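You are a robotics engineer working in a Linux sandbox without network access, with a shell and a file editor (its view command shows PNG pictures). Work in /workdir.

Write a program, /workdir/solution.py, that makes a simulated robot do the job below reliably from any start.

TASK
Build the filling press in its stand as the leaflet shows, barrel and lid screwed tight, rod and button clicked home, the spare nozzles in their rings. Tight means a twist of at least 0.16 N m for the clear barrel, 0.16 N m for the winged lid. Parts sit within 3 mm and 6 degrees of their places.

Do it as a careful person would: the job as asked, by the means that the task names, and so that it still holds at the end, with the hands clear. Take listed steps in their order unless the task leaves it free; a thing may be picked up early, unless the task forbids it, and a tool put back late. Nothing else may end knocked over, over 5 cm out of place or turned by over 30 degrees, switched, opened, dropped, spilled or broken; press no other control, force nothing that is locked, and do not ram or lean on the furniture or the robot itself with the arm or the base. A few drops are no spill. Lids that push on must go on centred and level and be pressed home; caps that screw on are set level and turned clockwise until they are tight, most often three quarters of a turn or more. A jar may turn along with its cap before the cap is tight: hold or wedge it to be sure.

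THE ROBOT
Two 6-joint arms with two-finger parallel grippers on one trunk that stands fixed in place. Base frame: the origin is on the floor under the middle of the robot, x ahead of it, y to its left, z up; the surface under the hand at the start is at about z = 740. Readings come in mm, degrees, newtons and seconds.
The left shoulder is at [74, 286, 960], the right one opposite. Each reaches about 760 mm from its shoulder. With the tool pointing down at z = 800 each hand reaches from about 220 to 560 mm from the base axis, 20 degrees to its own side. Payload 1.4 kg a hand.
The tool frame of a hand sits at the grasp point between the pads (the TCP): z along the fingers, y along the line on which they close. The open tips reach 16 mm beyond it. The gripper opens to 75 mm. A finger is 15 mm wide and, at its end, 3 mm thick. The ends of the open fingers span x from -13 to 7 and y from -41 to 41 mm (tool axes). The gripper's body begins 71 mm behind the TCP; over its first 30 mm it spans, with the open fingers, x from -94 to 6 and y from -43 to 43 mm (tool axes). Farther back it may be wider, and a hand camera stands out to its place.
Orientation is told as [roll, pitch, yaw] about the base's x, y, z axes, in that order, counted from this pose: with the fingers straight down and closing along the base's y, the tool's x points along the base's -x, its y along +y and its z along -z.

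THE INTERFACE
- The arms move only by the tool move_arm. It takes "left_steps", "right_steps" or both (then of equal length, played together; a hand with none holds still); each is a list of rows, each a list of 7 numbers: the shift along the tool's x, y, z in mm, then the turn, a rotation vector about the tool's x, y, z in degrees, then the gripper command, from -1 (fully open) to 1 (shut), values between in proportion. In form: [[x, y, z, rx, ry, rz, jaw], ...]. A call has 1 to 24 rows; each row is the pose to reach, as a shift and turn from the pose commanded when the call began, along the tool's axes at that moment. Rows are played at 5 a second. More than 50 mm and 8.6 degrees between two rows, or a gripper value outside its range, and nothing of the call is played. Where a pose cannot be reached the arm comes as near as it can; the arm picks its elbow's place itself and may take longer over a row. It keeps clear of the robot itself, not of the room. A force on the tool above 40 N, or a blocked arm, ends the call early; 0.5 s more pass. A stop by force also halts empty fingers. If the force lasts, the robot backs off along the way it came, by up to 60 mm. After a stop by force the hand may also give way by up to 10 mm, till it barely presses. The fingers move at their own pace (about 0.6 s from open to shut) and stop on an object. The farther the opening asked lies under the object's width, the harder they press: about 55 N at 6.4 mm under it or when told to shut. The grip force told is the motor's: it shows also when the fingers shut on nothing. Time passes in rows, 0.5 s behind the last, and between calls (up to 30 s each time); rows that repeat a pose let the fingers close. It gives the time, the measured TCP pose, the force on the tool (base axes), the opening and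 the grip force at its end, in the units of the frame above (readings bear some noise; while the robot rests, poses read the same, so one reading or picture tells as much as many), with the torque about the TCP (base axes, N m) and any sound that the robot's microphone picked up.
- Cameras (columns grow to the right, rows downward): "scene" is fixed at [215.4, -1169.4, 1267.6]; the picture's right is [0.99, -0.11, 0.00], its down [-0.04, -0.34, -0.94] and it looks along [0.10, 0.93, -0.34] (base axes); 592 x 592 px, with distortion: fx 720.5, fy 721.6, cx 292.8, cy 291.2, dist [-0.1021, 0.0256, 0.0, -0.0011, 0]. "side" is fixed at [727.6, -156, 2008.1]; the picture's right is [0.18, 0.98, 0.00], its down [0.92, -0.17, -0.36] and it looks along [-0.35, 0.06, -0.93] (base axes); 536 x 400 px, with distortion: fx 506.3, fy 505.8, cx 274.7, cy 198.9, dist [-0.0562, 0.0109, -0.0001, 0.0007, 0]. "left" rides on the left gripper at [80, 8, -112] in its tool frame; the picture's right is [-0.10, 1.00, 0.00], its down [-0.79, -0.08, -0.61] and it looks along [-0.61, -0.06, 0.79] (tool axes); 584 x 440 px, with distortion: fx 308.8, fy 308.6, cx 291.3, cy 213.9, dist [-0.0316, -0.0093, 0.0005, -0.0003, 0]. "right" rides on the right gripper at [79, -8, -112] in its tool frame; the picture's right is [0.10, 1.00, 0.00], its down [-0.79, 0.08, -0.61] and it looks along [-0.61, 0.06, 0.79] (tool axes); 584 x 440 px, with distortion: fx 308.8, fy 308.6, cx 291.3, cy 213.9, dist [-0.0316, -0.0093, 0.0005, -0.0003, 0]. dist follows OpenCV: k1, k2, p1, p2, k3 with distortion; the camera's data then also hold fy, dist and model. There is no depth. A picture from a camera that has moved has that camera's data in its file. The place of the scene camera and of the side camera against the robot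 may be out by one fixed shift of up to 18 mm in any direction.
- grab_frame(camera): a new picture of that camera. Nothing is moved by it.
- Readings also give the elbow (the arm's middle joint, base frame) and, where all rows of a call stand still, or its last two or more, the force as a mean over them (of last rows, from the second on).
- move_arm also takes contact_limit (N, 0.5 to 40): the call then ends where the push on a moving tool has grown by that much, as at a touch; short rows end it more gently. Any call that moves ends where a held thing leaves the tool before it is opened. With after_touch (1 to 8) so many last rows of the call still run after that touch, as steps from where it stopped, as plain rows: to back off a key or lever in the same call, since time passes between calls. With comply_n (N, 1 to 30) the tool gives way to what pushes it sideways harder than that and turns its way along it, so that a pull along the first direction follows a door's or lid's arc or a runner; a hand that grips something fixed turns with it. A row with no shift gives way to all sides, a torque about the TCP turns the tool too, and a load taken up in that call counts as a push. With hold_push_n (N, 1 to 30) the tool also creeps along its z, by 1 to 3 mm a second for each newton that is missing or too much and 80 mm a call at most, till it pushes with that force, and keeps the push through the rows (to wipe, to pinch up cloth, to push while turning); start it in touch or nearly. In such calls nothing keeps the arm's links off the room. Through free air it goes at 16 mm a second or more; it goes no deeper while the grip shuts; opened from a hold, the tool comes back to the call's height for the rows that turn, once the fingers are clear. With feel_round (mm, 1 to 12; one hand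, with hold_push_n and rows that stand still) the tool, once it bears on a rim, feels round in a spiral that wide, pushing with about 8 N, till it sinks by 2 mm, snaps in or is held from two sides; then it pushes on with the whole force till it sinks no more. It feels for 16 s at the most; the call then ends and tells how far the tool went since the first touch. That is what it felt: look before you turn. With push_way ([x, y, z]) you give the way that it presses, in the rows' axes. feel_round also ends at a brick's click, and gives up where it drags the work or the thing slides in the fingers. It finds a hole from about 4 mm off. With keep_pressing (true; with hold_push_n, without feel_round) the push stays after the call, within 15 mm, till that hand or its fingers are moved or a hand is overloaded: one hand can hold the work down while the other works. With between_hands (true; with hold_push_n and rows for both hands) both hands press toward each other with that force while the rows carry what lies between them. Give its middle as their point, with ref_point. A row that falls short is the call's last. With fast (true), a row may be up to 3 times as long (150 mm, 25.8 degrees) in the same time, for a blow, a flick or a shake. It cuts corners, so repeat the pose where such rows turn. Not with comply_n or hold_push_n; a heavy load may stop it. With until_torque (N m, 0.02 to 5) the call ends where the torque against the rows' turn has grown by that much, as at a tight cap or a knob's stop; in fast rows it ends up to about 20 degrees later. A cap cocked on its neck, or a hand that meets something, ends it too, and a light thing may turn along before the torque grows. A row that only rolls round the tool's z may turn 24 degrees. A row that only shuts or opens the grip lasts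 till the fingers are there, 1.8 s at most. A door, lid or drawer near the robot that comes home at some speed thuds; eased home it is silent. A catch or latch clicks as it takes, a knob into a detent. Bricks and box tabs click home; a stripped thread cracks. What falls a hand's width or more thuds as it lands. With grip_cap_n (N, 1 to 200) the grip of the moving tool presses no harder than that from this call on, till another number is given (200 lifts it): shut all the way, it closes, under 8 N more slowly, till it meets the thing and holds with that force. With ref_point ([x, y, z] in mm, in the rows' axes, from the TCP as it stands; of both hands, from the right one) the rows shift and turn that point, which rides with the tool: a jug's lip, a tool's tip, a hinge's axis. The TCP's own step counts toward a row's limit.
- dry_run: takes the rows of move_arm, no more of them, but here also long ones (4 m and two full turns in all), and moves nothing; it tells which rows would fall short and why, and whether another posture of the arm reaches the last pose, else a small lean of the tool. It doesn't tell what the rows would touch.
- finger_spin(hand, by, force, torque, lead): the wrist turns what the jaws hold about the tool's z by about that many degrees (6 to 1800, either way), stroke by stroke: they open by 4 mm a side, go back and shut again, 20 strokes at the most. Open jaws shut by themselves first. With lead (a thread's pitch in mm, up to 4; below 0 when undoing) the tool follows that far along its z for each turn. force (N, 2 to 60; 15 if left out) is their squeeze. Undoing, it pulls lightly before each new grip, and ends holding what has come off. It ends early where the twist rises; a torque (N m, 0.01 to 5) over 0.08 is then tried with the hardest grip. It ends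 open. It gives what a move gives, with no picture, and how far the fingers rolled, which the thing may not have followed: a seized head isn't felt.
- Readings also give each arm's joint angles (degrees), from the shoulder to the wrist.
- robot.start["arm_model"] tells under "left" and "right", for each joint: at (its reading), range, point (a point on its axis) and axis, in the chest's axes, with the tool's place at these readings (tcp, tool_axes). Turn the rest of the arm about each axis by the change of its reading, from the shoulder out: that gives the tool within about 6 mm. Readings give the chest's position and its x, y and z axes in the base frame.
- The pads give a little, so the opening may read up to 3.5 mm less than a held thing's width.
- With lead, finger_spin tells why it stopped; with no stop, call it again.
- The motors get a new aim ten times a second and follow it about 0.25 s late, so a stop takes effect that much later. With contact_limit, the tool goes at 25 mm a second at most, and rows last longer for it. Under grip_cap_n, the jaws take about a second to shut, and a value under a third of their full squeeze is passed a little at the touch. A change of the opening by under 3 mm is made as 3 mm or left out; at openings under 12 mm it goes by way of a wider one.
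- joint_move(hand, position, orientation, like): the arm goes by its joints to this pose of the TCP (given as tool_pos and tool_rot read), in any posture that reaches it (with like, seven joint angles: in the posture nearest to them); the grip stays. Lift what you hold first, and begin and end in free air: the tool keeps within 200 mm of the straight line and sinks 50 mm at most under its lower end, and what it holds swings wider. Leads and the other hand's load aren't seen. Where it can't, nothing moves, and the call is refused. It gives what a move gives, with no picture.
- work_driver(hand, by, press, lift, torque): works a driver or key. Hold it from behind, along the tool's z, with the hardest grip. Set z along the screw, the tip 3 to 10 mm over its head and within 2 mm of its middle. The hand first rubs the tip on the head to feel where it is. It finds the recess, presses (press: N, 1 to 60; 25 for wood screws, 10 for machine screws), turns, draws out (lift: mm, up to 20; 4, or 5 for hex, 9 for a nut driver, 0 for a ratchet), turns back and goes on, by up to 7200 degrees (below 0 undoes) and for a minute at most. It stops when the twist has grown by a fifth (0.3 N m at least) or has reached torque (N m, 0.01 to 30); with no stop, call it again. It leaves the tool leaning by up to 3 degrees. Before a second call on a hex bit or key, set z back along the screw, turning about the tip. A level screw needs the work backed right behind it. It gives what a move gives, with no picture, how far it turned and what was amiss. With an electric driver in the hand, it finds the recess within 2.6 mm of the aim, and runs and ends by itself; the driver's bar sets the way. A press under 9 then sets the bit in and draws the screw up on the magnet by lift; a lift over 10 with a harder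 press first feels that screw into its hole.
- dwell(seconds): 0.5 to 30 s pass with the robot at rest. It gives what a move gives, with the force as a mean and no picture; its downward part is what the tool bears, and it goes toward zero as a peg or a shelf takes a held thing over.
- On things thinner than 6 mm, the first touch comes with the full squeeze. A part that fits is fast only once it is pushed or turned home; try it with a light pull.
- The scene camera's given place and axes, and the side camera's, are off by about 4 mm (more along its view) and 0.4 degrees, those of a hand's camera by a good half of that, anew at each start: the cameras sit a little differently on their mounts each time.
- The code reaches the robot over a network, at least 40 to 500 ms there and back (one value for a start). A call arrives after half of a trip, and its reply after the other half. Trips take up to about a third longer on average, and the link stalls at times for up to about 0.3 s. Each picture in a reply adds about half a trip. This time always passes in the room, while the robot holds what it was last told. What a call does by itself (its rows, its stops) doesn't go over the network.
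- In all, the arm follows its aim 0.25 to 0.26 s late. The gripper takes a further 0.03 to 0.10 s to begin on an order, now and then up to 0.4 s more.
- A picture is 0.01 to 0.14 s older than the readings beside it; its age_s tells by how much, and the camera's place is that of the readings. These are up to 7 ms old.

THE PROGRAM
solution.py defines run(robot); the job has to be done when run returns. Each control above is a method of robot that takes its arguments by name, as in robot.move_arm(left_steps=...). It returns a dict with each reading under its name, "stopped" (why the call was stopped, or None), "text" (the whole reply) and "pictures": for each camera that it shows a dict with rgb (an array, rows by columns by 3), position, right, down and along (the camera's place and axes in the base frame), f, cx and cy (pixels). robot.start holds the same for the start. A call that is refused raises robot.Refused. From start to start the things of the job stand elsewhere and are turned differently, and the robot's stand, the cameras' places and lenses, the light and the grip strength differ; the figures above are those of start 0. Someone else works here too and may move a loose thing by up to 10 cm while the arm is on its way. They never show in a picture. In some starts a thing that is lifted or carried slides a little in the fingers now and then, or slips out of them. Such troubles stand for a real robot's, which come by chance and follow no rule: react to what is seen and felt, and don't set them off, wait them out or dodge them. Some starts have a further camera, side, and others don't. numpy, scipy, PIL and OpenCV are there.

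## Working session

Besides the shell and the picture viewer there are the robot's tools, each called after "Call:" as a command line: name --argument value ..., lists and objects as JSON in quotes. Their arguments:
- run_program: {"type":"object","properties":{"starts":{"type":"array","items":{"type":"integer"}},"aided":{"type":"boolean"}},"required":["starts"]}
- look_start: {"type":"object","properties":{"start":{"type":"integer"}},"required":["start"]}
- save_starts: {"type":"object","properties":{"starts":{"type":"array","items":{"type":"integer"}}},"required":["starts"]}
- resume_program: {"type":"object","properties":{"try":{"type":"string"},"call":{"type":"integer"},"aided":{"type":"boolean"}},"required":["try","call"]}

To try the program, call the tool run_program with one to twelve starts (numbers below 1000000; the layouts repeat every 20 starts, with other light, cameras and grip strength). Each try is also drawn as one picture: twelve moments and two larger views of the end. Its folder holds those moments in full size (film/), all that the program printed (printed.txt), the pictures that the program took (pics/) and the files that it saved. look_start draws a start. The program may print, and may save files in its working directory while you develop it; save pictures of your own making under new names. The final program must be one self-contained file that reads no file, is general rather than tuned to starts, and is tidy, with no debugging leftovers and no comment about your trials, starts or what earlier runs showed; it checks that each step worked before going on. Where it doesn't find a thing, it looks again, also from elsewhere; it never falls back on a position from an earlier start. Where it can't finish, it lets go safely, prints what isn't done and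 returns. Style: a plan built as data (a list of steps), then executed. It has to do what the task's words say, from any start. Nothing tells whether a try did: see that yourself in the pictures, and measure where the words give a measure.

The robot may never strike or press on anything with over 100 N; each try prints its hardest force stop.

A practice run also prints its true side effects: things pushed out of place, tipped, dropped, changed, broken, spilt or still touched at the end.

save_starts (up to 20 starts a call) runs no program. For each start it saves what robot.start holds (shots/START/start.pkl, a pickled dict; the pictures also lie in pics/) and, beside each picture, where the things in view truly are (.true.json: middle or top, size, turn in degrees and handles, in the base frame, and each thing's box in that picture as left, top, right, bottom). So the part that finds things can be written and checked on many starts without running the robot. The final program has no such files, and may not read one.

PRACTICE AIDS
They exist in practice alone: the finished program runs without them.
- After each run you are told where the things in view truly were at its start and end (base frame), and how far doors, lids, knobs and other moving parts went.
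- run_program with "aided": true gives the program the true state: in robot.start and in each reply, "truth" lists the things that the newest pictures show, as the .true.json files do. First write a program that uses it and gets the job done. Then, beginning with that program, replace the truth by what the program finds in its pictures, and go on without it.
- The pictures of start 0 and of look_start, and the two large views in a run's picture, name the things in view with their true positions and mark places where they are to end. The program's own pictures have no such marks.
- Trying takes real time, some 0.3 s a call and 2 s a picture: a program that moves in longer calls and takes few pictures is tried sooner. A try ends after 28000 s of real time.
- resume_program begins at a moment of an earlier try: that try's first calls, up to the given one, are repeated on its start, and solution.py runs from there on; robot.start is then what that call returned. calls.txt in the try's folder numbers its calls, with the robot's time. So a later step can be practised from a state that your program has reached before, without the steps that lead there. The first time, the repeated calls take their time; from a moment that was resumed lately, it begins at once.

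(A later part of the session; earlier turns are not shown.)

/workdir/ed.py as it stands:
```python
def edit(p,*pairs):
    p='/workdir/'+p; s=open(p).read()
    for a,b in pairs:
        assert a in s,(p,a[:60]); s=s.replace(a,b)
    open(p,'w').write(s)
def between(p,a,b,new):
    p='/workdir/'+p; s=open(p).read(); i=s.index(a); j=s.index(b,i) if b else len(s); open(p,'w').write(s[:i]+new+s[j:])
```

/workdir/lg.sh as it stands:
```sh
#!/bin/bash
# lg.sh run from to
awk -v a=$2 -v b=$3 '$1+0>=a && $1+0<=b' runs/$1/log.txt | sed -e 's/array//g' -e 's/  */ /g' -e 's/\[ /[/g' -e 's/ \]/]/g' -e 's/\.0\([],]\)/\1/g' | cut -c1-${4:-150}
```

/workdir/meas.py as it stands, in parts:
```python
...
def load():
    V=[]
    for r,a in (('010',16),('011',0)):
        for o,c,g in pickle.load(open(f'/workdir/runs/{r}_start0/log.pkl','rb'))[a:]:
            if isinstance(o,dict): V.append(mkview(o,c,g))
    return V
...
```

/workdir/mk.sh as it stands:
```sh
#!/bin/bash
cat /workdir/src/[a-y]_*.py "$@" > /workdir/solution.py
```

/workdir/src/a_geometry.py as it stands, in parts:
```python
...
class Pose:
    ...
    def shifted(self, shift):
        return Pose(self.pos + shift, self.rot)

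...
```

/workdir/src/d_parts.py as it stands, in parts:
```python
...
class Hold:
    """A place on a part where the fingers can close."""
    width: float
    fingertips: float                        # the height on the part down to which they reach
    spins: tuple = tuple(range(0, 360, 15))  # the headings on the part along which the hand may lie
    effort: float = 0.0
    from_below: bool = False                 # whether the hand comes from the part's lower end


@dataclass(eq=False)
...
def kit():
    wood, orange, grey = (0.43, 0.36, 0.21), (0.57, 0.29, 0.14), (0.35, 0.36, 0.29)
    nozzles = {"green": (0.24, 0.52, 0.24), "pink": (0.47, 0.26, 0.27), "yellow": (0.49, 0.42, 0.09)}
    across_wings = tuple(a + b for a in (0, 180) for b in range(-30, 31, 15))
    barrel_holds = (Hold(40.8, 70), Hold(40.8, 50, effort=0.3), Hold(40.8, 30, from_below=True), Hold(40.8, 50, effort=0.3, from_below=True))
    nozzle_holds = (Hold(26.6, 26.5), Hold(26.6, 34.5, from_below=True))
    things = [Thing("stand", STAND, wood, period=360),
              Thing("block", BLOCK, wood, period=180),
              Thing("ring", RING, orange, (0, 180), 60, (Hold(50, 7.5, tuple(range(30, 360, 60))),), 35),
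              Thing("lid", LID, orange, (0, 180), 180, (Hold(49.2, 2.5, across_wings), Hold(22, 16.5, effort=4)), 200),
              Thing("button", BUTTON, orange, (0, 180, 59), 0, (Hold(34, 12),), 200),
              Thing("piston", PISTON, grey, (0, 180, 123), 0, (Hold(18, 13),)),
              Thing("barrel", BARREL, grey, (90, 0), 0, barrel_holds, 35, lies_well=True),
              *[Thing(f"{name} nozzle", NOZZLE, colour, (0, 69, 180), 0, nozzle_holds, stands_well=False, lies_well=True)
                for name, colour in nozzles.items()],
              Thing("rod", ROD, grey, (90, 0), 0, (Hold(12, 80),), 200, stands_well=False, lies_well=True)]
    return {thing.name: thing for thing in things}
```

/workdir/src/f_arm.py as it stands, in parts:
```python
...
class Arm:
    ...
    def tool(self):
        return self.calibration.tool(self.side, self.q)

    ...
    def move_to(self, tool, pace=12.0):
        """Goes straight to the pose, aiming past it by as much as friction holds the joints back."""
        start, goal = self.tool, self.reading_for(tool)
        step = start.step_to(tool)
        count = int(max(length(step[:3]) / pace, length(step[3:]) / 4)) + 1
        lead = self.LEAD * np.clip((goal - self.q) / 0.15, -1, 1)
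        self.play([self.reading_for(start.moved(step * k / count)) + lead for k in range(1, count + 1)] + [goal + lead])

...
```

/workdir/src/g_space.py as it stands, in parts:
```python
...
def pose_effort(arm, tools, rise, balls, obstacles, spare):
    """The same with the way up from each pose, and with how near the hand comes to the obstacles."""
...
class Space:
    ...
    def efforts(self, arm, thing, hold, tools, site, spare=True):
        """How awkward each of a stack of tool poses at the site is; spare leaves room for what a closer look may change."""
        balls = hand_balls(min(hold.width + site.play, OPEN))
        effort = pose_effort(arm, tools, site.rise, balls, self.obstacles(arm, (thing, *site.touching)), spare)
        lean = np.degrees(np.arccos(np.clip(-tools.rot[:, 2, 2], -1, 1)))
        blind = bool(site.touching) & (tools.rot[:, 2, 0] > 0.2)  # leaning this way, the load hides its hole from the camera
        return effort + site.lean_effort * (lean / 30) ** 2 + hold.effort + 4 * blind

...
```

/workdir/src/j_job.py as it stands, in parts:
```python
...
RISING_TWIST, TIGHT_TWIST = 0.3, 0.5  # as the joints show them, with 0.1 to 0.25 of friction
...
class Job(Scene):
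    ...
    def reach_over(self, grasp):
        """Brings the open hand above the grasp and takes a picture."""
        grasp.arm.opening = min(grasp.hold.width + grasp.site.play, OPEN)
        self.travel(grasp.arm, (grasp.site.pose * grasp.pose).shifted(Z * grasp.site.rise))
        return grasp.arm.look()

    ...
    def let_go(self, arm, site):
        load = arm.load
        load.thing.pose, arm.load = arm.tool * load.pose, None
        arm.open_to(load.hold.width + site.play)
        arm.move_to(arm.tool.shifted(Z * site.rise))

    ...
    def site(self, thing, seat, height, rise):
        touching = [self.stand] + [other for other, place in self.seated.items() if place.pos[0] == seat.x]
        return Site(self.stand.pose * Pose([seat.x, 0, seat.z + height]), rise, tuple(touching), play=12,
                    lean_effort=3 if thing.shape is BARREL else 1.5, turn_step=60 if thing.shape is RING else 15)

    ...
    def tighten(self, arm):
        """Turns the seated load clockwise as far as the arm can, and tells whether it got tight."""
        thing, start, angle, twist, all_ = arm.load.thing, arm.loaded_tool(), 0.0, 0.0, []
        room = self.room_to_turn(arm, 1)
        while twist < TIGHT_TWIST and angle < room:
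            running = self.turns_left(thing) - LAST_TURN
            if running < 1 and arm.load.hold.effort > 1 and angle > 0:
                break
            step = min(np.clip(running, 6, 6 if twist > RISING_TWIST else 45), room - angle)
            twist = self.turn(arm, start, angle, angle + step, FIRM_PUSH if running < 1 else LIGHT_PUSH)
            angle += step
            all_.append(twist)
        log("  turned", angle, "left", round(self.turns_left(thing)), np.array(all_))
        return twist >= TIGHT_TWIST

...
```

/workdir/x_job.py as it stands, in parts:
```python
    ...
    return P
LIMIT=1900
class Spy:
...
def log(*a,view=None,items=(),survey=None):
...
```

View /workdir/runs/033_start5/film.png

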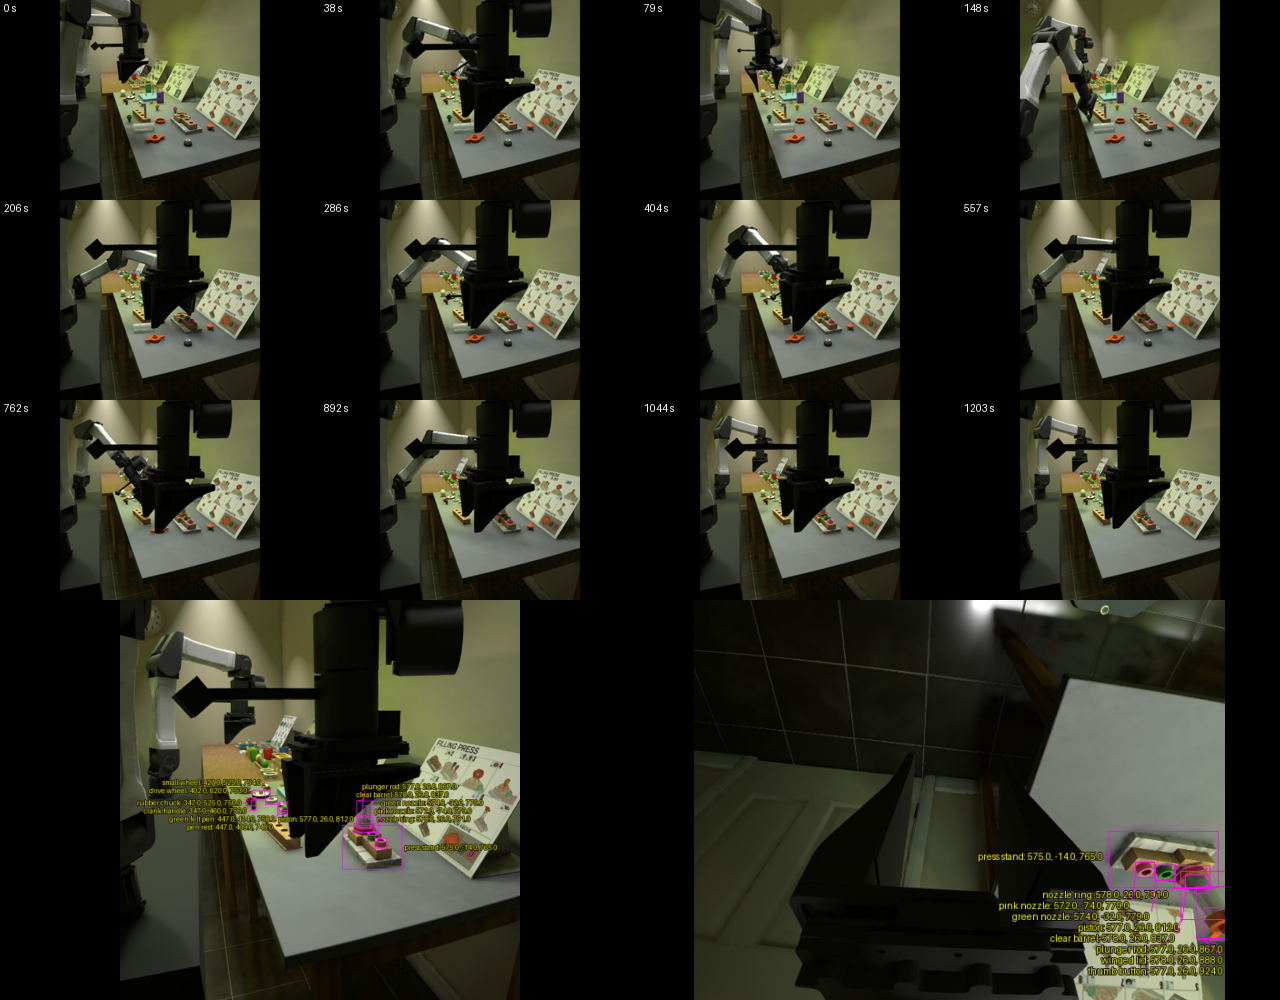

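```bash
cd /workdir && ./lg.sh 033_start3 244 280 150; echo; ./lg.sh 033_start5 218 262 150;  ./lg.sh 033_start5 305 322 150; ./lg.sh 033_start5 647 722 150; echo; ./lg.sh 033_start6 172 226 150;  ./lg.sh 033_start6 453 525 150
```

```text
244 turned 155.0 left 380 [0.06 0.21 0.13 0.13]
247 stroke left 22 50
251 measure stand 0.73 869 [-0.31 -0.54 2.01 0.22 0.08 -0.09]
255 grip [-0.11 -0.45 0.4 -0.29 0.16 0.08] 40.0
259 turned 150.0 left 230 [0.11 0.18 0.14 0.13]
262 stroke left 22 50
262 TROUBLE the left arm finds no clear way
266 stroke left 22 50
270 measure stand 0.73 883 [0.06 0.18 1.84 0.12 -0.01 0.08]
275 grip [0.39 0.6 -0.21 -0.01 0.15 0.04] 40.0
279 turned 150.0 left 80 [0.08 0.11 0.07 0.24]

220 measure barrel 0.62 372 [4.9 1.21 0.58 0.03 0.02 0.47]
225 grip [0.37 0.89 0.96 0.14 -0.03 0.14] 39.8
228 wider 0.41 0.55 [-12.42 -0.11 11.68 0.05 -12.67 -0.17]
228 in hand 0.55 307 [0.49 -0.58 -0.53 0.07 1.46 -0.48]
232 wider 0.63 0.61 [-4.05 0.38 5.18 0.16 -5.69 -0.64]
232 in hand 0.61 301 [-0.12 -0.33 -0.18 0.03 -0.84 -0.2]
234 put down [0.32 0.22 -2.56 -0.1 0.04 -0.22]
236 take barrel left tilt 30 70 False [425.32 0.14 740.] to goal
240 measure barrel 0.72 347 [-2.52 -4.73 1.2 -0.39 0.14 -5.91]
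245 grip [-1.41 0.6 -1.17 0.17 0.13 -0.12] 40.2
248 in hand 0.77 339 [-0.18 0.47 -0.15 -0.18 -0.04 0.41]
251 in hand 0.73 335 [0.11 -0.07 -0.36 0.01 -0.07 -0.02]
251 measure stand 0.86 910 [-0.03 0.84 0.5 0.02 0.13 0.06]
257 over at [-1.5 -4.1 13.3] lean [-0.9 0.6] yaw -0.0 F [0.5 0.1 0.7]
258 touch at [0. -1.3 8.2] lean [0. 0.1] yaw -0.0 F [0.3 0.2 -0.2]
259 down at [0.4 -1.8 7.4] lean [0.1 0.1] yaw -0.1 F [0. 0.2 -2.8]
260 turned 25.0 left 695 [0.13]
305 turned 105.0 left 380 [0.17 0.19 0.26]
308 stroke left 37 50
311 measure stand 0.72 896 [0.94 0.29 0.37 0.03 0.01 0.83]
317 TROUBLE the fingers did not get round the barrel
321 stroke left 45 70
647 turned 78.0 left -7 [0.03 0.18 0.16 0.11 0.29 0.26 0.12 0.12 0.19 0.36 0.44 0.46 0.65]
652 measure stand 0.79 123 [1.93 1.23 2.28 -0.01 0.03 1.14]
652 check lid 0.76 282 [2.68 0.63 -0.25 0.44 0.76 -0.11]
652 truth ([578, 26, 888], [876, 899], -170, 0)
652 ===== click_home button
652 take button right tilt 45 12 False [667.19 -86.09 740.] to goal
655 measure button 0.9 143 [1.95 1.54 -3.28 0.04 0.11 -6.]
659 grip [-0.22 0.02 -0.16 -0.15 -0.21 0.05] 32.4
662 in hand 0.8 135 [0.34 1.12 -1.14 -0.07 -1.22 0.26]
665 in hand 0.86 134 [-0.02 0.05 -0.13 0.01 0.11 -0.05]
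665 measure stand 0.8 321 [1.02 -0.35 -0.1 0.1 0.13 -0.24]
671 over at [0.3 -1. 15.4] lean [-0.2 -0.2] yaw -0.1 F [0.5 -0. 0.1]
672 touch at [-2.2 2.6 12.9] lean [0.7 0.7] yaw 0.1 F [0.4 0.2 -0.6]
673 rocked at [-0.4 2.8 12.9] lean [0.1 0.5] yaw -0.3 F [0.4 0.7 -3.2]
674 rocked at [-1.3 2.3 12.] lean [0.3 0.4] yaw -0.0 F [0.2 0.4 -3.1]
675 rocked at [-1. 2.7 13.] lean [0.4 0.6] yaw -0.1 F [0.1 0.4 -3.4]
679 in hand 0.9 135 [0. -0.08 0. 0.03 0.17 -0.11]
679 measure stand 0.82 328 [1.14 -0.83 -0.25 0.13 0.18 1.17]
685 over at [0.1 -1.4 15.9] lean [-0.3 -0.1] yaw 0.0 F [0.4 0. 0.1]
686 touch at [-3.5 2.4 14.] lean [1.1 0.7] yaw -0.0 F [0.7 -0.2 -0.7]
687 rocked at [-1.7 0.9 12.8] lean [0.2 0.4] yaw 0.0 F [0.6 0.3 -3.5]
688 rocked at [-0.9 1.8 13.4] lean [0.4 0.5] yaw -0.1 F [0.3 0.4 -3.6]
689 rocked at [-3. -0.1 12.3] lean [0. 0.5] yaw 0.3 F [0.7 0.2 -3.4]
693 in hand 0.87 135 [-0.07 0. 0.13 0.01 0.07 -0.04]
693 measure stand 0.79 339 [2.1 -0.84 0.03 0.11 0.19 1.3]
699 over at [-0.5 1.2 12.6] lean [-0.2 -0.1] yaw 0.1 F [-0.1 -0.2 0.6]
700 touch at [-3.3 5.2 12.7] lean [1.1 0.6] yaw -0.1 F [0.3 -0.2 -0.4]
701 rocked at [-3.3 4.2 12.7] lean [0.6 0.7] yaw 0.1 F [0.1 -0. -3.2]
702 rocked at [-4.8 3. 13.] lean [0.6 0.4] yaw 0.3 F [0.6 -0.3 -3.2]
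703 rocked at [-3.9 3.6 12.5] lean [0.5 0.7] yaw 0.2 F [0.3 -0.1 -3.1]
707 in hand 0.87 134 [0.07 -0.02 -0.07 0.01 0.1 -0.04]
707 measure stand 0.78 327 [0.06 0.43 -0.24 0.17 0.22 0.13]
713 over at [-0.2 -2. 15.4] lean [-0. -0.1] yaw 0.0 F [0.1 0.2 0.2]
714 touch at [-1.7 0.2 12.4] lean [0.7 0.4] yaw -0.0 F [0.6 0.2 -0.6]
715 >> heard: snap
715 rocked at [-0.6 -1.5 3.9] lean [-0.4 0.2] yaw 0.2 F [-0.6 -0.1 -2.3]
716 down at [-0.3 -1.8 2.7] lean [-0.3 -0.] yaw -0.1 F [0.1 0.2 -2.7]
722 measure stand 0.8 209 [-0.36 0.91 -0.37 0.08 0.18 1.56]
722 check button 0.87 143 [-0.34 -0.16 0.75 0.48 0.19 -1.92]
722 truth ([577, 26, 924], [911, 936], 5, 0)

175 measure stand 0.86 699 [-0.25 -0.18 2.73 -0.09 0.14 -0.08]
175 check yellow nozzle 0.87 149 [-0.09 -0.03 0.88 -0.83 0.11 3.94]
175 truth ([522, 103, 782], [763, 801], -163, 0)
175 ===== screw_tight barrel
175 take barrel left tilt -45 70 False [615.3 -105.14 760.55] ('relay', ([375., 375., 740.]), np.True_)
178 measure barrel 0.71 361 [-1.24 -0.68 -1.36 0.11 0.4 0.2]
182 grip [-0.57 0.75 -0.91 -0.13 0.16 0.16] 40.0
183 >> stopped in row 5 (left hand): the held thing left the tool; the commanded pose is now the measured one
183 TROUBLE the left arm did not get there: stopped in row 5 (left hand): the held thing left the tool; the commanded pose is now the measured one
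206 locate barrel 6
206 find barrel [0.76 0.72 0.3] (([564.26, -83.61, 760.55]), 90) ([570, -96, 761], [737, 784], 75, 90)
206 take barrel left tilt -45 50 False [612.66 -96.19 760.55] ('relay', ([475., 225., 740.]), np.True_)
211 measure barrel 0.71 316 [-1.44 -2.59 -1.15 0.08 0.31 0.4]
216 grip [0.21 0.58 0.28 0.05 0.13 -0.05] 39.6
219 in hand 0.73 372 [0.62 0.87 -0.84 -0.04 -0.02 -0.15]
223 wider 0.66 0.66 [0.7 -0.03 -0.24 0.03 0.49 0.17]
223 in hand 0.66 372 [0.66 -0.02 -0.21 0.03 0.47 0.16]
225 put down [0.94 -0.23 2.07 -0.22 -0. -0.05]
453 free -80.00000000000023 -0.05
456 measure stand 0.84 775 [-1.61 1.25 1.44 -0.05 0.07 0.19]
456 check ring 0.81 296 [-0.12 0.07 0.61 0.15 0.07 2.27]
459 in hand 0.8 342 [0.85 0.05 -1.81 0.27 -0.97 -0.27]
461 put down [-2.86 0.3 -0.18 -0.24 0.45 0.06]
463 truth ([487, 318, 818], [768, 869], 114, 179)
463 ===== screw_tight barrel
463 take barrel left tilt 45 30 True [471.88 325.16 840.] ('relay', ([396.32, -34.04, 760.55]), np.False_)
466 measure barrel 0.82 372 [2.46 -1.05 2.38 0.39 -0.06 0.15]
469 grip [-0.62 0.73 -1.12 0.28 0.2 0.17] 39.8
472 in hand 0.72 372 [-0.03 1.03 -1.15 0.17 -0.48 0.75]
476 in hand 0.77 372 [-0.15 -0.09 0.55 0.01 -0.23 0.04]
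478 put down [0.64 -1.22 0.84 -0.17 -0.06 -0.14]
480 take barrel right tilt 60 70 False [397. -35.26 760.55] ('relay', ([350., 75., 740.]), np.True_)
484 measure barrel 0.57 372 [0.98 2.32 0.22 0.12 0.08 0.38]
490 grip [3.13 0.02 1.91 0.13 -0.39 -0.18] 40.0
493 wider 0.53 0.56 [-11.19 0.77 10.73 -0.15 -12.53 0.53]
493 in hand 0.56 305 [0.8 -1.42 -0.27 0.05 -0.11 -0.33]
497 in hand 0.71 290 [0.47 1.29 -0.22 -0.03 -0.5 0.18]
499 put down [1.3 2.7 -0.23 0.31 -0.41 0.05]
501 take barrel left tilt 15 70 False [351.55 77.9 740.] to goal
505 measure barrel 0.81 372 [-0.46 -0.27 2.37 -0.39 0.23 0.15]
510 grip [0.48 -0.02 0.79 -0.27 -0.14 0.03] 40.0
513 in hand 0.81 346 [0.18 0.34 -0.25 0.15 -0.76 -0.16]
516 wider 0.79 0.49 [-1. 0.15 4.6 -0.04 -3.08 0.02]
516 in hand 0.79 349 [-1. 0.15 4.6 -0.04 -3.08 0.02]
516 measure stand 0.76 1057 [1.19 1.06 1.57 -0.02 0.02 0.2]
521 over at [-0.7 -0.1 17.9] lean [-0.1 -0.1] yaw 0.0 F [0. -0.1 -0.5]
522 touch at [-0.4 -1.9 8.] lean [-0.3 0.1] yaw -0.1 F [0.3 -0.2 -0.1]
523 down at [-0.8 -0.8 9.2] lean [0. -0.2] yaw -0.1 F [-0.1 -0.3 -3.2]
525 turned 55.0 left 665 [0.09 0.08]
```

```bash
cd /workdir && python3 - <<'EOF'
from ed import *
J='src/j_job.py'
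edit('src/d_parts.py',("""    from_below: bool = False                 # whether the hand comes from the part's lower end
""","""    from_below: bool = False                 # whether the hand comes from the part's lower end
    rise: float = 0.0                        # the least way up that gets the fingers clear of the part
"""),
("""    barrel_holds = (Hold(40.8, 70), Hold(40.8, 50, effort=0.3), Hold(40.8, 30, from_below=True), Hold(40.8, 50, effort=0.3, from_below=True))
""","""    barrel_middle = Hold(40.8, 50, effort=0.3, rise=60)
    barrel_holds = (Hold(40.8, 70), barrel_middle, Hold(40.8, 30, from_below=True), replace(barrel_middle, from_below=True))
"""))
edit('src/g_space.py',("pose_effort(arm, tools, site.rise, balls","pose_effort(arm, tools, max(site.rise, hold.rise), balls"))
edit(J,("(grasp.site.pose * grasp.pose).shifted(Z * grasp.site.rise))","(grasp.site.pose * grasp.pose).shifted(Z * max(grasp.site.rise, grasp.hold.rise)))"),
("arm.move_to(arm.tool.shifted(Z * site.rise))","arm.move_to(arm.tool.shifted(Z * max(site.rise, load.hold.rise)))"),
("step = min(np.clip(running, 6, 6 if twist > RISING_TWIST else 45), room - angle)","step = min(3 if twist > RISING_TWIST and running < 1 else np.clip(running, 6, 45), room - angle)"),
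("log(\"  turned\", angle,","log(\"  turned\", round(angle),"))
EOF
./mk.sh x_job.py; python3 -c "import solution"; free -m
```

```text
               total        used        free      shared  buff/cache   available
Mem:            3984         393        3436          13         388        3591
Swap:              0           0           0
```

Call:
run_program --starts '[1,2,4,7,8,9,10,11]' --aided true

```text
start 1: the program ran to its end; ended at 982 s after 651 calls; force stops 0; side effects: none; picture: runs/034_start1/film.png
truly, at the start (base frame, mm): press stand middle [489.0, 44.0, 765.0], turned 75.0 degrees; nozzle ring middle [265.0, -79.0, 747.0], turned -45.0 degrees; pink nozzle middle [379.0, 206.0, 759.0], turned 13.0 degrees; yellow nozzle middle [351.0, -82.0, 759.0], turned 92.0 degrees; green nozzle middle [368.0, 17.0, 759.0], turned -1.0 degrees; piston middle [378.0, 103.0, 751.0], turned -94.0 degrees; clear barrel middle [504.0, -146.0, 760.0], turned -110.0 degrees; plunger rod middle [242.0, 30.0, 798.0], turned -88.0 degrees; winged lid middle [364.0, -193.0, 751.0], turned -114.0 degrees; thumb button middle [524.0, 228.0, 752.0], turned 157.0 degrees; drying block middle [240.0, 96.0, 756.0], turned -88.0 degrees; green felt pen middle [347.0, 414.0, 758.0], turned -90.0 degrees; pen rest middle [347.0, 409.0, 749.0], turned -90.0 degrees; thumb nut middle [422.0, 420.0, 747.0], turned -90.0 degrees; purple pen holder middle [490.0, 415.0, 782.0], turned -90.0 degrees; crank handle middle [247.0, 460.0, 756.0], turned -90.0 degrees
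truly, at the end (base frame, mm): press stand middle [489.0, 44.0, 765.0], turned 75.0 degrees; nozzle ring middle [479.0, 5.0, 791.0], turned -108.0 degrees; pink nozzle middle [505.0, 103.0, 779.0], turned 80.0 degrees; yellow nozzle middle [479.0, 5.0, 782.0], turned 87.0 degrees; green nozzle middle [495.0, 63.0, 779.0], turned 23.0 degrees; piston middle [479.0, 5.0, 812.0], turned -106.0 degrees; clear barrel middle [479.0, 5.0, 837.0], turned -12.0 degrees; plunger rod middle [479.0, 5.0, 867.0], turned -142.0 degrees; winged lid middle [479.0, 5.0, 888.0], turned -137.0 degrees; thumb button middle [479.0, 5.0, 924.0], turned 118.0 degrees; crank handle middle [247.0, 460.0, 756.0], turned -90.0 degrees; green felt pen middle [347.0, 414.0, 758.0], turned -90.0 degrees; rubber chuck middle [247.0, 525.0, 750.0], turned -90.0 degrees; small wheel middle [327.0, 525.0, 754.0], turned -90.0 degrees; pen rest middle [347.0, 409.0, 749.0], turned -90.0 degrees; thumb nut middle [422.0, 420.0, 747.0], turned -90.0 degrees
barrel: the left arm finds no clear way
The filling press is built.
calls 651 real 840 cpu 92

start 2: the program ran to its end; ended at 245 s after 161 calls; force stops 0; side effects: none; picture: runs/034_start2/film.png
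truly, at the start (base frame, mm): press stand middle [477.0, -115.0, 765.0], turned -90.0 degrees; nozzle ring middle [382.0, -239.0, 747.0], turned 82.0 degrees; pink nozzle middle [347.0, 40.0, 759.0], turned 14.0 degrees; yellow nozzle middle [215.0, 86.0, 750.0], turned 124.0 degrees; green nozzle middle [347.0, 175.0, 759.0], turned -47.0 degrees; piston middle [437.0, 70.0, 751.0], turned -75.0 degrees; clear barrel middle [357.0, -118.0, 760.0], turned 148.0 degrees; plunger rod middle [279.0, -31.0, 798.0], turned -84.0 degrees; winged lid middle [233.0, -320.0, 751.0], turned -61.0 degrees; thumb button middle [577.0, -86.0, 752.0], turned -132.0 degrees; drying block middle [273.0, 35.0, 756.0], turned -84.0 degrees; green felt pen middle [347.0, 314.0, 758.0], turned -90.0 degrees; pen rest middle [347.0, 309.0, 749.0], turned -90.0 degrees; crank handle middle [247.0, 360.0, 756.0], turned -90.0 degrees; thumb nut middle [422.0, 320.0, 747.0], turned -90.0 degrees; purple pen holder middle [490.0, 315.0, 782.0], turned -90.0 degrees
truly, at the end (base frame, mm): press stand middle [477.0, -115.0, 765.0], turned -90.0 degrees; nozzle ring middle [477.0, -75.0, 791.0], turned 149.0 degrees; pink nozzle middle [476.0, -176.0, 779.0], turned 23.0 degrees; yellow nozzle middle [215.0, 86.0, 750.0], turned 124.0 degrees; green nozzle middle [476.0, -134.0, 779.0], turned -86.0 degrees; piston middle [437.0, 70.0, 751.0], turned -75.0 degrees; clear barrel middle [357.0, -118.0, 760.0], turned 148.0 degrees; plunger rod middle [279.0, -31.0, 798.0], turned -84.0 degrees; winged lid middle [233.0, -320.0, 751.0], turned -61.0 degrees; thumb button middle [577.0, -86.0, 752.0], turned -132.0 degrees; leaflet middle [719.0, -63.0, 873.0], turned -90.0 degrees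; rubber chuck middle [247.0, 425.0, 750.0], turned -90.0 degrees; crank handle middle [247.0, 360.0, 756.0], turned -90.0 degrees; small wheel middle [327.0, 425.0, 754.0], turned -90.0 degrees; drive wheel middle [302.0, 520.0, 753.0], turned -90.0 degrees; white boiled egg middle [252.0, 605.0, 773.0], turned -90.0 degrees
yellow nozzle: the yellow nozzle lies where no hand can take it
yellow nozzle: the yellow nozzle lies where no hand can take it
yellow nozzle: the yellow nozzle lies where no hand can take it
yellow nozzle: the yellow nozzle lies where no hand can take it
CRASH SystemError('same trouble again')
calls 161 real 358 cpu 71

start 4: the program ran to its end; ended at 220 s after 136 calls; force stops 0; side effects: none; picture: runs/034_start4/film.png
truly, at the start (base frame, mm): press stand middle [667.0, 38.0, 765.0], turned -95.0 degrees; nozzle ring middle [768.0, -90.0, 747.0], turned 1.0 degrees; pink nozzle middle [521.0, 156.0, 759.0], turned -27.0 degrees; yellow nozzle middle [387.0, 374.0, 759.0], turned 121.0 degrees; green nozzle middle [401.0, -45.0, 759.0], turned -145.0 degrees; piston middle [583.0, 167.0, 751.0], turned -17.0 degrees; clear barrel middle [552.0, -180.0, 760.0], turned 178.0 degrees; plunger rod middle [406.0, 92.0, 798.0], turned -103.0 degrees; winged lid middle [545.0, 68.0, 751.0], turned 1.0 degrees; thumb button middle [429.0, -120.0, 752.0], turned -150.0 degrees; drying block middle [421.0, 156.0, 756.0], turned -103.0 degrees; green felt pen middle [497.0, 464.0, 758.0], turned -90.0 degrees; pen rest middle [497.0, 459.0, 749.0], turned -90.0 degrees; crank handle middle [397.0, 510.0, 756.0], turned -90.0 degrees
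truly, at the end (base frame, mm): press stand middle [667.0, 38.0, 765.0], turned -95.0 degrees; nozzle ring middle [768.0, -90.0, 747.0], turned 1.0 degrees; pink nozzle middle [663.0, -23.0, 779.0], turned -66.0 degrees; yellow nozzle middle [387.0, 374.0, 759.0], turned 121.0 degrees; green nozzle middle [665.0, 20.0, 779.0], turned -118.0 degrees; piston middle [583.0, 167.0, 751.0], turned -17.0 degrees; clear barrel middle [552.0, -180.0, 760.0], turned 178.0 degrees; plunger rod middle [406.0, 92.0, 798.0], turned -103.0 degrees; winged lid middle [545.0, 68.0, 751.0], turned 1.0 degrees; thumb button middle [429.0, -120.0, 752.0], turned -150.0 degrees; leaflet middle [838.0, 184.0, 873.0], turned -88.0 degrees; crank handle middle [397.0, 510.0, 756.0], turned -90.0 degrees; rubber chuck middle [397.0, 575.0, 750.0], turned -90.0 degrees; drying block middle [421.0, 156.0, 756.0], turned -103.0 degrees; green felt pen middle [497.0, 464.0, 758.0], turned -90.0 degrees; pen rest middle [497.0, 459.0, 749.0], turned -90.0 degrees
ring: the ring lies where no hand can take it
ring: the ring lies where no hand can take it
ring: the ring lies where no hand can take it
ring: the ring lies where no hand can take it
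CRASH SystemError('same trouble again')
calls 136 real 351 cpu 72

start 7: the program ran to its end; ended at 3100 s after 1901 calls; force stops 0; side effects: fp barrel is still touched; picture: runs/034_start7/film.png
truly, at the start (base frame, mm): press stand middle [540.0, -41.0, 765.0], turned 82.0 degrees; nozzle ring middle [530.0, 126.0, 747.0], turned -179.0 degrees; pink nozzle middle [500.0, 228.0, 759.0], turned -43.0 degrees; yellow nozzle middle [251.0, -53.0, 759.0], turned 158.0 degrees; green nozzle middle [421.0, 137.0, 759.0], turned 19.0 degrees; piston middle [431.0, -222.0, 751.0], turned 18.0 degrees; clear barrel middle [306.0, -106.0, 761.0], turned -174.0 degrees; plunger rod middle [315.0, -29.0, 798.0], turned -96.0 degrees; winged lid middle [511.0, -209.0, 751.0], turned -91.0 degrees; thumb button middle [425.0, -17.0, 752.0], turned 64.0 degrees; drying block middle [321.0, 37.0, 756.0], turned -96.0 degrees; green felt pen middle [397.0, 364.0, 758.0], turned -90.0 degrees; pen rest middle [397.0, 359.0, 749.0], turned -90.0 degrees; crank handle middle [297.0, 410.0, 756.0], turned -90.0 degrees; thumb nut middle [472.0, 370.0, 747.0], turned -90.0 degrees; purple pen holder middle [540.0, 365.0, 782.0], turned -90.0 degrees
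truly, at the end (base frame, mm): press stand middle [540.0, -41.0, 765.0], turned 82.0 degrees; nozzle ring middle [533.0, -81.0, 791.0], turned 142.0 degrees; pink nozzle middle [548.0, 18.0, 779.0], turned -157.0 degrees; yellow nozzle middle [533.0, -81.0, 782.0], turned 68.0 degrees; green nozzle middle [542.0, -22.0, 779.0], turned 12.0 degrees; piston middle [431.0, -222.0, 751.0], turned 18.0 degrees; clear barrel middle [520.0, -195.0, 822.0], turned 175.0 degrees; plunger rod middle [315.0, -29.0, 798.0], turned -96.0 degrees; winged lid middle [371.0, -149.0, 751.0], turned -105.0 degrees; thumb button middle [425.0, -17.0, 752.0], turned 64.0 degrees; crank handle middle [297.0, 410.0, 756.0], turned -90.0 degrees; rubber chuck middle [297.0, 475.0, 750.0], turned -90.0 degrees; small wheel middle [377.0, 475.0, 754.0], turned -90.0 degrees; green felt pen middle [397.0, 364.0, 758.0], turned -90.0 degrees; leaflet middle [748.0, 0.0, 873.0], turned -80.0 degrees; pen rest middle [397.0, 359.0, 749.0], turned -90.0 degrees
green nozzle: the fingers did not get round the green nozzle
barrel: the fingers did not get round the barrel
CRASH SystemError('too many calls')
calls 1901 real 2177 cpu 175

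start 8: the program ran to its end; ended at 1099 s after 637 calls; force stops 0; side effects: none; picture: runs/034_start8/film.png
truly, at the start (base frame, mm): press stand middle [367.0, -160.0, 765.0], turned -75.0 degrees; nozzle ring middle [639.0, 85.0, 747.0], turned 171.0 degrees; pink nozzle middle [368.0, 298.0, 759.0], turned -5.0 degrees; yellow nozzle middle [448.0, 177.0, 750.0], turned 14.0 degrees; green nozzle middle [421.0, 236.0, 759.0], turned 173.0 degrees; piston middle [363.0, 77.0, 751.0], turned 99.0 degrees; clear barrel middle [607.0, -92.0, 760.0], turned -165.0 degrees; plunger rod middle [430.0, 4.0, 798.0], turned -95.0 degrees; winged lid middle [560.0, -185.0, 751.0], turned -41.0 degrees; thumb button middle [552.0, 292.0, 752.0], turned -96.0 degrees; drying block middle [436.0, 70.0, 756.0], turned -95.0 degrees; green felt pen middle [447.0, 464.0, 758.0], turned -90.0 degrees; pen rest middle [447.0, 459.0, 749.0], turned -90.0 degrees; crank handle middle [347.0, 510.0, 756.0], turned -90.0 degrees
truly, at the end (base frame, mm): press stand middle [367.0, -160.0, 765.0], turned -75.0 degrees; nozzle ring middle [357.0, -122.0, 791.0], turned 165.0 degrees; pink nozzle middle [383.0, -219.0, 779.0], turned -117.0 degrees; yellow nozzle middle [357.0, -121.0, 782.0], turned -120.0 degrees; green nozzle middle [372.0, -179.0, 779.0], turned 136.0 degrees; piston middle [357.0, -122.0, 812.0], turned 34.0 degrees; clear barrel middle [357.0, -122.0, 837.0], turned -75.0 degrees; plunger rod middle [357.0, -122.0, 867.0], turned -100.0 degrees; winged lid middle [357.0, -122.0, 888.0], turned 15.0 degrees; thumb button middle [357.0, -122.0, 924.0], turned -163.0 degrees; crank handle middle [347.0, 510.0, 756.0], turned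 -90.0 degrees; green felt pen middle [447.0, 464.0, 758.0], turned -90.0 degrees; pen rest middle [447.0, 459.0, 749.0], turned -90.0 degrees; thumb nut middle [522.0, 470.0, 747.0], turned -90.0 degrees; purple pen holder middle [590.0, 465.0, 782.0], turned -90.0 degrees; striper base middle [556.0, 630.0, 798.0], turned -90.0 degrees
piston: the fingers missed the piston
piston: the fingers did not get round the piston
piston: the fingers missed the piston
The filling press is built.
calls 637 real 915 cpu 102

start 9: the program ran to its end; ended at 143 s after 87 calls; force stops 0; side effects: none; picture: runs/034_start9/film.png
truly, at the start (base frame, mm): press stand middle [495.0, 94.0, 765.0], turned -84.0 degrees; nozzle ring middle [427.0, 377.0, 747.0], turned -95.0 degrees; pink nozzle middle [204.0, 29.0, 759.0], turned -59.0 degrees; yellow nozzle middle [439.0, 251.0, 759.0], turned 65.0 degrees; green nozzle middle [218.0, 189.0, 759.0], turned 84.0 degrees; piston middle [226.0, 126.0, 751.0], turned -153.0 degrees; clear barrel middle [532.0, -97.0, 760.0], turned 5.0 degrees; plunger rod middle [300.0, 151.0, 798.0], turned -88.0 degrees; winged lid middle [371.0, -129.0, 751.0], turned 65.0 degrees; thumb button middle [373.0, 21.0, 752.0], turned 73.0 degrees; drying block middle [297.0, 217.0, 756.0], turned -88.0 degrees; green felt pen middle [347.0, 514.0, 758.0], turned -90.0 degrees
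truly, at the end (base frame, mm): press stand middle [495.0, 94.0, 765.0], turned -84.0 degrees; nozzle ring middle [427.0, 377.0, 747.0], turned -95.0 degrees; pink nozzle middle [204.0, 29.0, 759.0], turned -59.0 degrees; yellow nozzle middle [439.0, 251.0, 759.0], turned 65.0 degrees; green nozzle middle [218.0, 189.0, 759.0], turned 84.0 degrees; piston middle [226.0, 126.0, 751.0], turned -153.0 degrees; clear barrel middle [532.0, -97.0, 760.0], turned 5.0 degrees; plunger rod middle [300.0, 151.0, 798.0], turned -88.0 degrees; winged lid middle [371.0, -129.0, 751.0], turned 65.0 degrees; thumb button middle [373.0, 21.0, 752.0], turned 73.0 degrees; green felt pen middle [347.0, 514.0, 758.0], turned -90.0 degrees; crank handle middle [247.0, 560.0, 756.0], turned -90.0 degrees; pen rest middle [347.0, 509.0, 749.0], turned -90.0 degrees; thumb nut middle [422.0, 520.0, 747.0], turned -90.0 degrees; rubber chuck middle [247.0, 625.0, 750.0], turned -90.0 degrees; small wheel middle [327.0, 625.0, 754.0], turned -90.0 degrees
green nozzle: the green nozzle lies where no hand can take it
green nozzle: the green nozzle lies where no hand can take it
green nozzle: the green nozzle lies where no hand can take it
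green nozzle: the green nozzle lies where no hand can take it
CRASH SystemError('same trouble again')
calls 87 real 304 cpu 67

start 10: the program ran to its end; ended at 1597 s after 906 calls; force stops 0; side effects: none; picture: runs/034_start10/film.png
truly, at the start (base frame, mm): press stand middle [531.0, 39.0, 765.0], turned -86.0 degrees; nozzle ring middle [587.0, 298.0, 747.0], turned 51.0 degrees; pink nozzle middle [351.0, 48.0, 759.0], turned -86.0 degrees; yellow nozzle middle [423.0, 222.0, 759.0], turned -130.0 degrees; green nozzle middle [427.0, 72.0, 759.0], turned -26.0 degrees; piston middle [642.0, -173.0, 751.0], turned -58.0 degrees; clear barrel middle [512.0, -134.0, 760.0], turned 81.0 degrees; plunger rod middle [354.0, 144.0, 798.0], turned -94.0 degrees; winged lid middle [379.0, -122.0, 751.0], turned -132.0 degrees; thumb button middle [624.0, 83.0, 752.0], turned 87.0 degrees; crank handle middle [347.0, 510.0, 756.0], turned -90.0 degrees; rubber chuck middle [347.0, 575.0, 750.0], turned -90.0 degrees; green felt pen middle [447.0, 464.0, 758.0], turned -90.0 degrees; pen rest middle [447.0, 459.0, 749.0], turned -90.0 degrees; small wheel middle [427.0, 575.0, 754.0], turned -90.0 degrees; drying block middle [358.0, 210.0, 756.0], turned -94.0 degrees
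truly, at the end (base frame, mm): press stand middle [531.0, 39.0, 765.0], turned -86.0 degrees; nozzle ring middle [528.0, 79.0, 791.0], turned -29.0 degrees; pink nozzle middle [534.0, -21.0, 779.0], turned -61.0 degrees; yellow nozzle middle [529.0, 79.0, 782.0], turned -169.0 degrees; green nozzle middle [531.0, 20.0, 779.0], turned -30.0 degrees; piston middle [529.0, 79.0, 812.0], turned -59.0 degrees; clear barrel middle [528.0, 79.0, 837.0], turned -124.0 degrees; plunger rod middle [529.0, 79.0, 867.0], turned -106.0 degrees; winged lid middle [528.0, 79.0, 888.0], turned -43.0 degrees; thumb button middle [529.0, 79.0, 924.0], turned 110.0 degrees; crank handle middle [347.0, 510.0, 756.0], turned -90.0 degrees; rubber chuck middle [347.0, 575.0, 750.0], turned -90.0 degrees; green felt pen middle [447.0, 464.0, 758.0], turned -90.0 degrees; pen rest middle [447.0, 459.0, 749.0], turned -90.0 degrees; small wheel middle [427.0, 575.0, 754.0], turned -90.0 degrees; drying block middle [357.0, 209.0, 756.0], turned -94.0 degrees
barrel: the stand was not seen where it had been
barrel: the fingers did not get round the barrel
barrel: the fingers did not get round the barrel
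button: the fingers did not get round the button
The filling press is built.
calls 906 real 1199 cpu 113

start 11: the program ran to its end; ended at 1116 s after 705 calls; force stops 0; side effects: fp lid is still touched; picture: runs/034_start11/film.png
truly, at the start (base frame, mm): press stand middle [608.0, 73.0, 765.0], turned -93.0 degrees; nozzle ring middle [537.0, -185.0, 747.0], turned -171.0 degrees; pink nozzle middle [446.0, 233.0, 759.0], turned 155.0 degrees; yellow nozzle middle [379.0, -144.0, 759.0], turned -1.0 degrees; green nozzle middle [437.0, 312.0, 759.0], turned 161.0 degrees; piston middle [649.0, -73.0, 751.0], turned 84.0 degrees; clear barrel middle [505.0, -65.0, 760.0], turned -170.0 degrees; plunger rod middle [362.0, 138.0, 798.0], turned -92.0 degrees; winged lid middle [444.0, 55.0, 751.0], turned 154.0 degrees; thumb button middle [354.0, 34.0, 752.0], turned 90.0 degrees; drying block middle [365.0, 204.0, 756.0], turned -92.0 degrees; green felt pen middle [447.0, 464.0, 758.0], turned -90.0 degrees; pen rest middle [447.0, 459.0, 749.0], turned -90.0 degrees; crank handle middle [347.0, 510.0, 756.0], turned -90.0 degrees
truly, at the end (base frame, mm): press stand middle [608.0, 73.0, 765.0], turned -93.0 degrees; nozzle ring middle [191.0, 440.0, 930.0], turned 135.0 degrees; pink nozzle middle [605.0, 11.0, 779.0], turned 116.0 degrees; yellow nozzle middle [184.0, 439.0, 924.0], turned 86.0 degrees; green nozzle middle [607.0, 54.0, 779.0], turned 102.0 degrees; piston middle [649.0, -73.0, 751.0], turned 84.0 degrees; clear barrel middle [229.0, 443.0, 956.0], turned 9.0 degrees; plunger rod middle [362.0, 138.0, 798.0], turned -92.0 degrees; winged lid middle [275.0, 447.0, 989.0], turned 161.0 degrees;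 thumb button middle [354.0, 34.0, 752.0], turned 90.0 degrees; crank handle middle [347.0, 510.0, 756.0], turned -90.0 degrees; rubber chuck middle [347.0, 575.0, 750.0], turned -90.0 degrees; green felt pen middle [447.0, 464.0, 758.0], turned -90.0 degrees; pen rest middle [447.0, 459.0, 749.0], turned -90.0 degrees; small wheel middle [427.0, 575.0, 754.0], turned -90.0 degrees; thumb nut middle [522.0, 470.0, 747.0], turned -90.0 degrees
lid: the stand is nowhere to be seen
lid: the stand is nowhere to be seen
CRASH SystemError('same trouble again')
calls 705 real 1125 cpu 151
```

```bash
cd /workdir && sed -i 's/^LIMIT=1900/LIMIT=1300/' x_job.py && n=$(grep -m1 "try_thread" runs/034_start11/log.txt | cut -d' ' -f1); ./lg.sh 034_start11 $((n-35)) $((n+95)) 160 | head -48
```

```text
358 turned 95 left 20 [0.09 0.15 0.21 0.19 0.11 0.2 0.23 0.32 0.25 0.23]
361 stroke left 37 70
364 measure stand 0.66 582 [1.54 0.17 -0.03 0.02 0.06 0.3]
369 grip [-0.6 0.17 -1.93 -0.03 0.22 -0.28] 39.8
379 turned 42 left -22 [0.21 0.19 0.32 0.25 0.31 0.43 0.48 0.48 0.46 0.65]
384 measure stand 0.78 681 [0.14 1.07 1.11 -0.14 0.02 0.54]
384 check barrel 0.74 298 [-0.57 0.2 -0.33 -0.25 -0.43 -2.58]
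384 truth ([610, 113, 837], [787, 887], -27, 0)
384 ===== try_thread lid
384 take lid left tilt 45 2.5 False [435.35 52.66 740.] to goal
387 measure lid 0.85 351 [2.69 -2.25 -2.03 -0.03 0.19 0.09]
390 grip [1.93 -0.91 -0.57 -0.08 -0.16 0.14] 47.2
393 in hand 0.84 310 [-1.04 0.6 -0.31 0.01 0.09 -0.31]
396 in hand 0.86 310 [-0.04 -0.08 0.23 -0.08 0.2 -0.26]
396 measure stand 0.74 346 [-0.6 -0.14 0.85 -0.31 -0.03 0.14]
402 over at [3.3 8.9 13.1] lean [-0.6 0.1] yaw 60.1 F [0.1 0.5 0.7]
403 touch at [3.5 11.7 10.6] lean [0.5 -0.1] yaw 60.0 F [1.3 -0.2 -1.9]
407 over at [-0. -2.3 12.6] lean [-0.7 0.2] yaw 59.9 F [0.1 0.2 0.5]
408 touch at [1.2 0.9 10.5] lean [0.4 -0.1] yaw 60.0 F [1.5 -0.1 -2.1]
409 rocked at [-0.6 1.6 10.7] lean [0.1 -0.4] yaw 60.0 F [-0.1 -0.5 -3.1]
410 rocked at [2.1 1.6 10.7] lean [0.3 -0.1] yaw 60.0 F [0.1 0.5 -3.]
411 rocked at [2. 1.2 11.5] lean [0.2 -0.2] yaw 59.9 F [0.3 0.3 -3.2]
415 in hand 0.84 309 [-0.03 -0.05 0.06 -0.01 0.02 -0.01]
415 measure stand 0.83 362 [0.45 -0.23 0.78 -0.22 0. -0.14]
421 over at [2.5 8.7 15.4] lean [-0.3 0.2] yaw 60.1 F [0.6 -0.1 -0.3]
422 touch at [3. 10.7 10.9] lean [0.3 -0.2] yaw 60.1 F [1.6 -0.4 -2.1]
423 over at [3.1 8.2 18.] lean [-0.6 0.3] yaw 59.9 F [-0.7 0.5 1.4]
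424 touch at [0.7 2.8 9.3] lean [0.8 -0.3] yaw 60.0 F [-0.4 0.1 -0.]
425 rocked at [0.6 -0.4 6.2] lean [-0.8 -0.4] yaw 59.9 F [-0.1 -0.3 -2.4]
426 down at [1.6 -0.4 6.6] lean [-0.5 -0.3] yaw 59.9 F [0.3 -0.2 -3.]
428 shaken down at [2.6 0.5 7.5] lean [-0.2 -0.1] yaw 60.1 F [0.1 -0.1 -5.]
428 thread takes True ([610, 113, 837], [787, 887], -25, 0)
429 free 30 0.19
430 free -15.0 -0.16
433 measure stand 0.68 228 [1.06 -0.43 0.83 0.01 0.17 0.55]
433 check ring 0.0 0 [0. 0. 0. 0. 0. 0.]
439 free 30 0.1
440 free -15.0 -0.16
443 measure stand 0.5 238 [-1.17 1.77 -0.13 0.15 0.02 0.75]
443 measure stand 0.53 294 [2.39 2.54 0.33 0.13 0.08 -8.31]
462 locate stand 6
462 find stand [0.55 0.32 0.] None ([608, 73, 765], [740, 790], -93, 0)
```

```bash
cd /workdir && ./lg.sh 034_start7 76 2000 160 | grep -E "=====|TROUBLE|takes|take barrel|truth" | head -60
```

```text
82 TROUBLE the fingers did not get round the green nozzle
111 truth ([542, -22, 779], [760, 798], 13, 0)
111 ===== set_in pink nozzle
137 truth ([547, 18, 779], [760, 798], -156, 0)
137 ===== set_in ring
164 truth ([534, -81, 791], [784, 799], 142, 0)
164 ===== set_in yellow nozzle
190 truth ([533, -81, 782], [763, 801], 68, 0)
190 ===== screw_tight barrel
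190 take barrel right tilt 52 70 False [304.22 -58.63 760.55] ('relay', ([450., -75., 740.]), np.True_)
208 take barrel right tilt 22 70 False [448.27 -73.92 740.] to goal
337 truth ([534, -81, 837], [787, 887], -138, 180)
337 ===== try_thread lid
364 thread takes False ([534, -81, 837], [787, 887], -138, 180)
376 truth ([369, -148, 784], [772, 797], -105, 1)
376 ===== turn_over barrel
468 truth ([522, -195, 821], [771, 872], -142, 180)
468 ===== screw_tight barrel
468 take barrel right tilt -70 30 True [524.2 -200.03 840.] ('relay', ([442.92, 28.32, 760.55]), np.False_)
491 take barrel right tilt 22 70 False [524.87 -200.11 740.] to goal
630 truth ([534, -81, 837], [787, 887], -144, 180)
630 ===== try_thread lid
656 thread takes False ([534, -81, 837], [787, 887], -144, 180)
668 truth ([371, -147, 787], [775, 799], -105, 1)
668 ===== turn_over barrel
752 truth ([522, -194, 824], [773, 874], -156, 180)
752 ===== screw_tight barrel
752 take barrel right tilt -70 30 True [522.64 -199.98 840.] ('relay', ([442.92, 28.32, 760.55]), np.False_)
755 take barrel right tilt -70 30 True [518.83 -203.59 840.] ('relay', ([442.92, 28.32, 760.55]), np.False_)
778 take barrel right tilt 22 70 False [523.08 -200.13 740.] to goal
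914 truth ([534, -81, 837], [787, 887], -153, 180)
914 ===== try_thread lid
939 thread takes False ([534, -81, 837], [787, 887], -153, 180)
951 truth ([371, -148, 784], [772, 797], -105, 1)
951 ===== turn_over barrel
1045 truth ([522, -194, 826], [776, 876], -161, 180)
1045 ===== screw_tight barrel
1045 take barrel right tilt -70 30 True [521.63 -199.67 840.] ('relay', ([442.92, 28.32, 760.55]), np.False_)
1068 take barrel right tilt 22 70 False [522.7 -200.29 740.] to goal
1202 truth ([534, -81, 837], [787, 887], -168, 180)
1202 ===== try_thread lid
1227 thread takes False ([534, -81, 837], [787, 887], -168, 180)
1239 truth ([374, -149, 785], [773, 797], -105, 1)
1239 ===== turn_over barrel
1336 truth ([522, -196, 825], [774, 875], -163, 179)
1336 ===== screw_tight barrel
1336 take barrel right tilt -70 30 True [521.8 -200.5 840.] ('relay', ([442.92, 28.32, 760.55]), np.False_)
1359 take barrel right tilt 22 70 False [521.94 -202.75 740.] to goal
1486 truth ([534, -81, 837], [787, 887], -162, 180)
1486 ===== try_thread lid
1515 thread takes False ([534, -81, 837], [787, 887], -162, 180)
1527 truth ([372, -149, 785], [773, 797], -105, 1)
1527 ===== turn_over barrel
1615 truth ([520, -195, 824], [774, 874], -164, 180)
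1615 ===== screw_tight barrel
1615 take barrel right tilt -70 30 True [521.76 -200.66 840.] ('relay', ([442.92, 28.32, 760.55]), np.False_)
1638 take barrel right tilt 22 70 False [521.48 -201.98 740.] to goal
1771 truth ([534, -81, 837], [787, 887], -165, 180)
1771 ===== try_thread lid
1798 thread takes False ([534, -81, 837], [787, 887], -165, 180)
```

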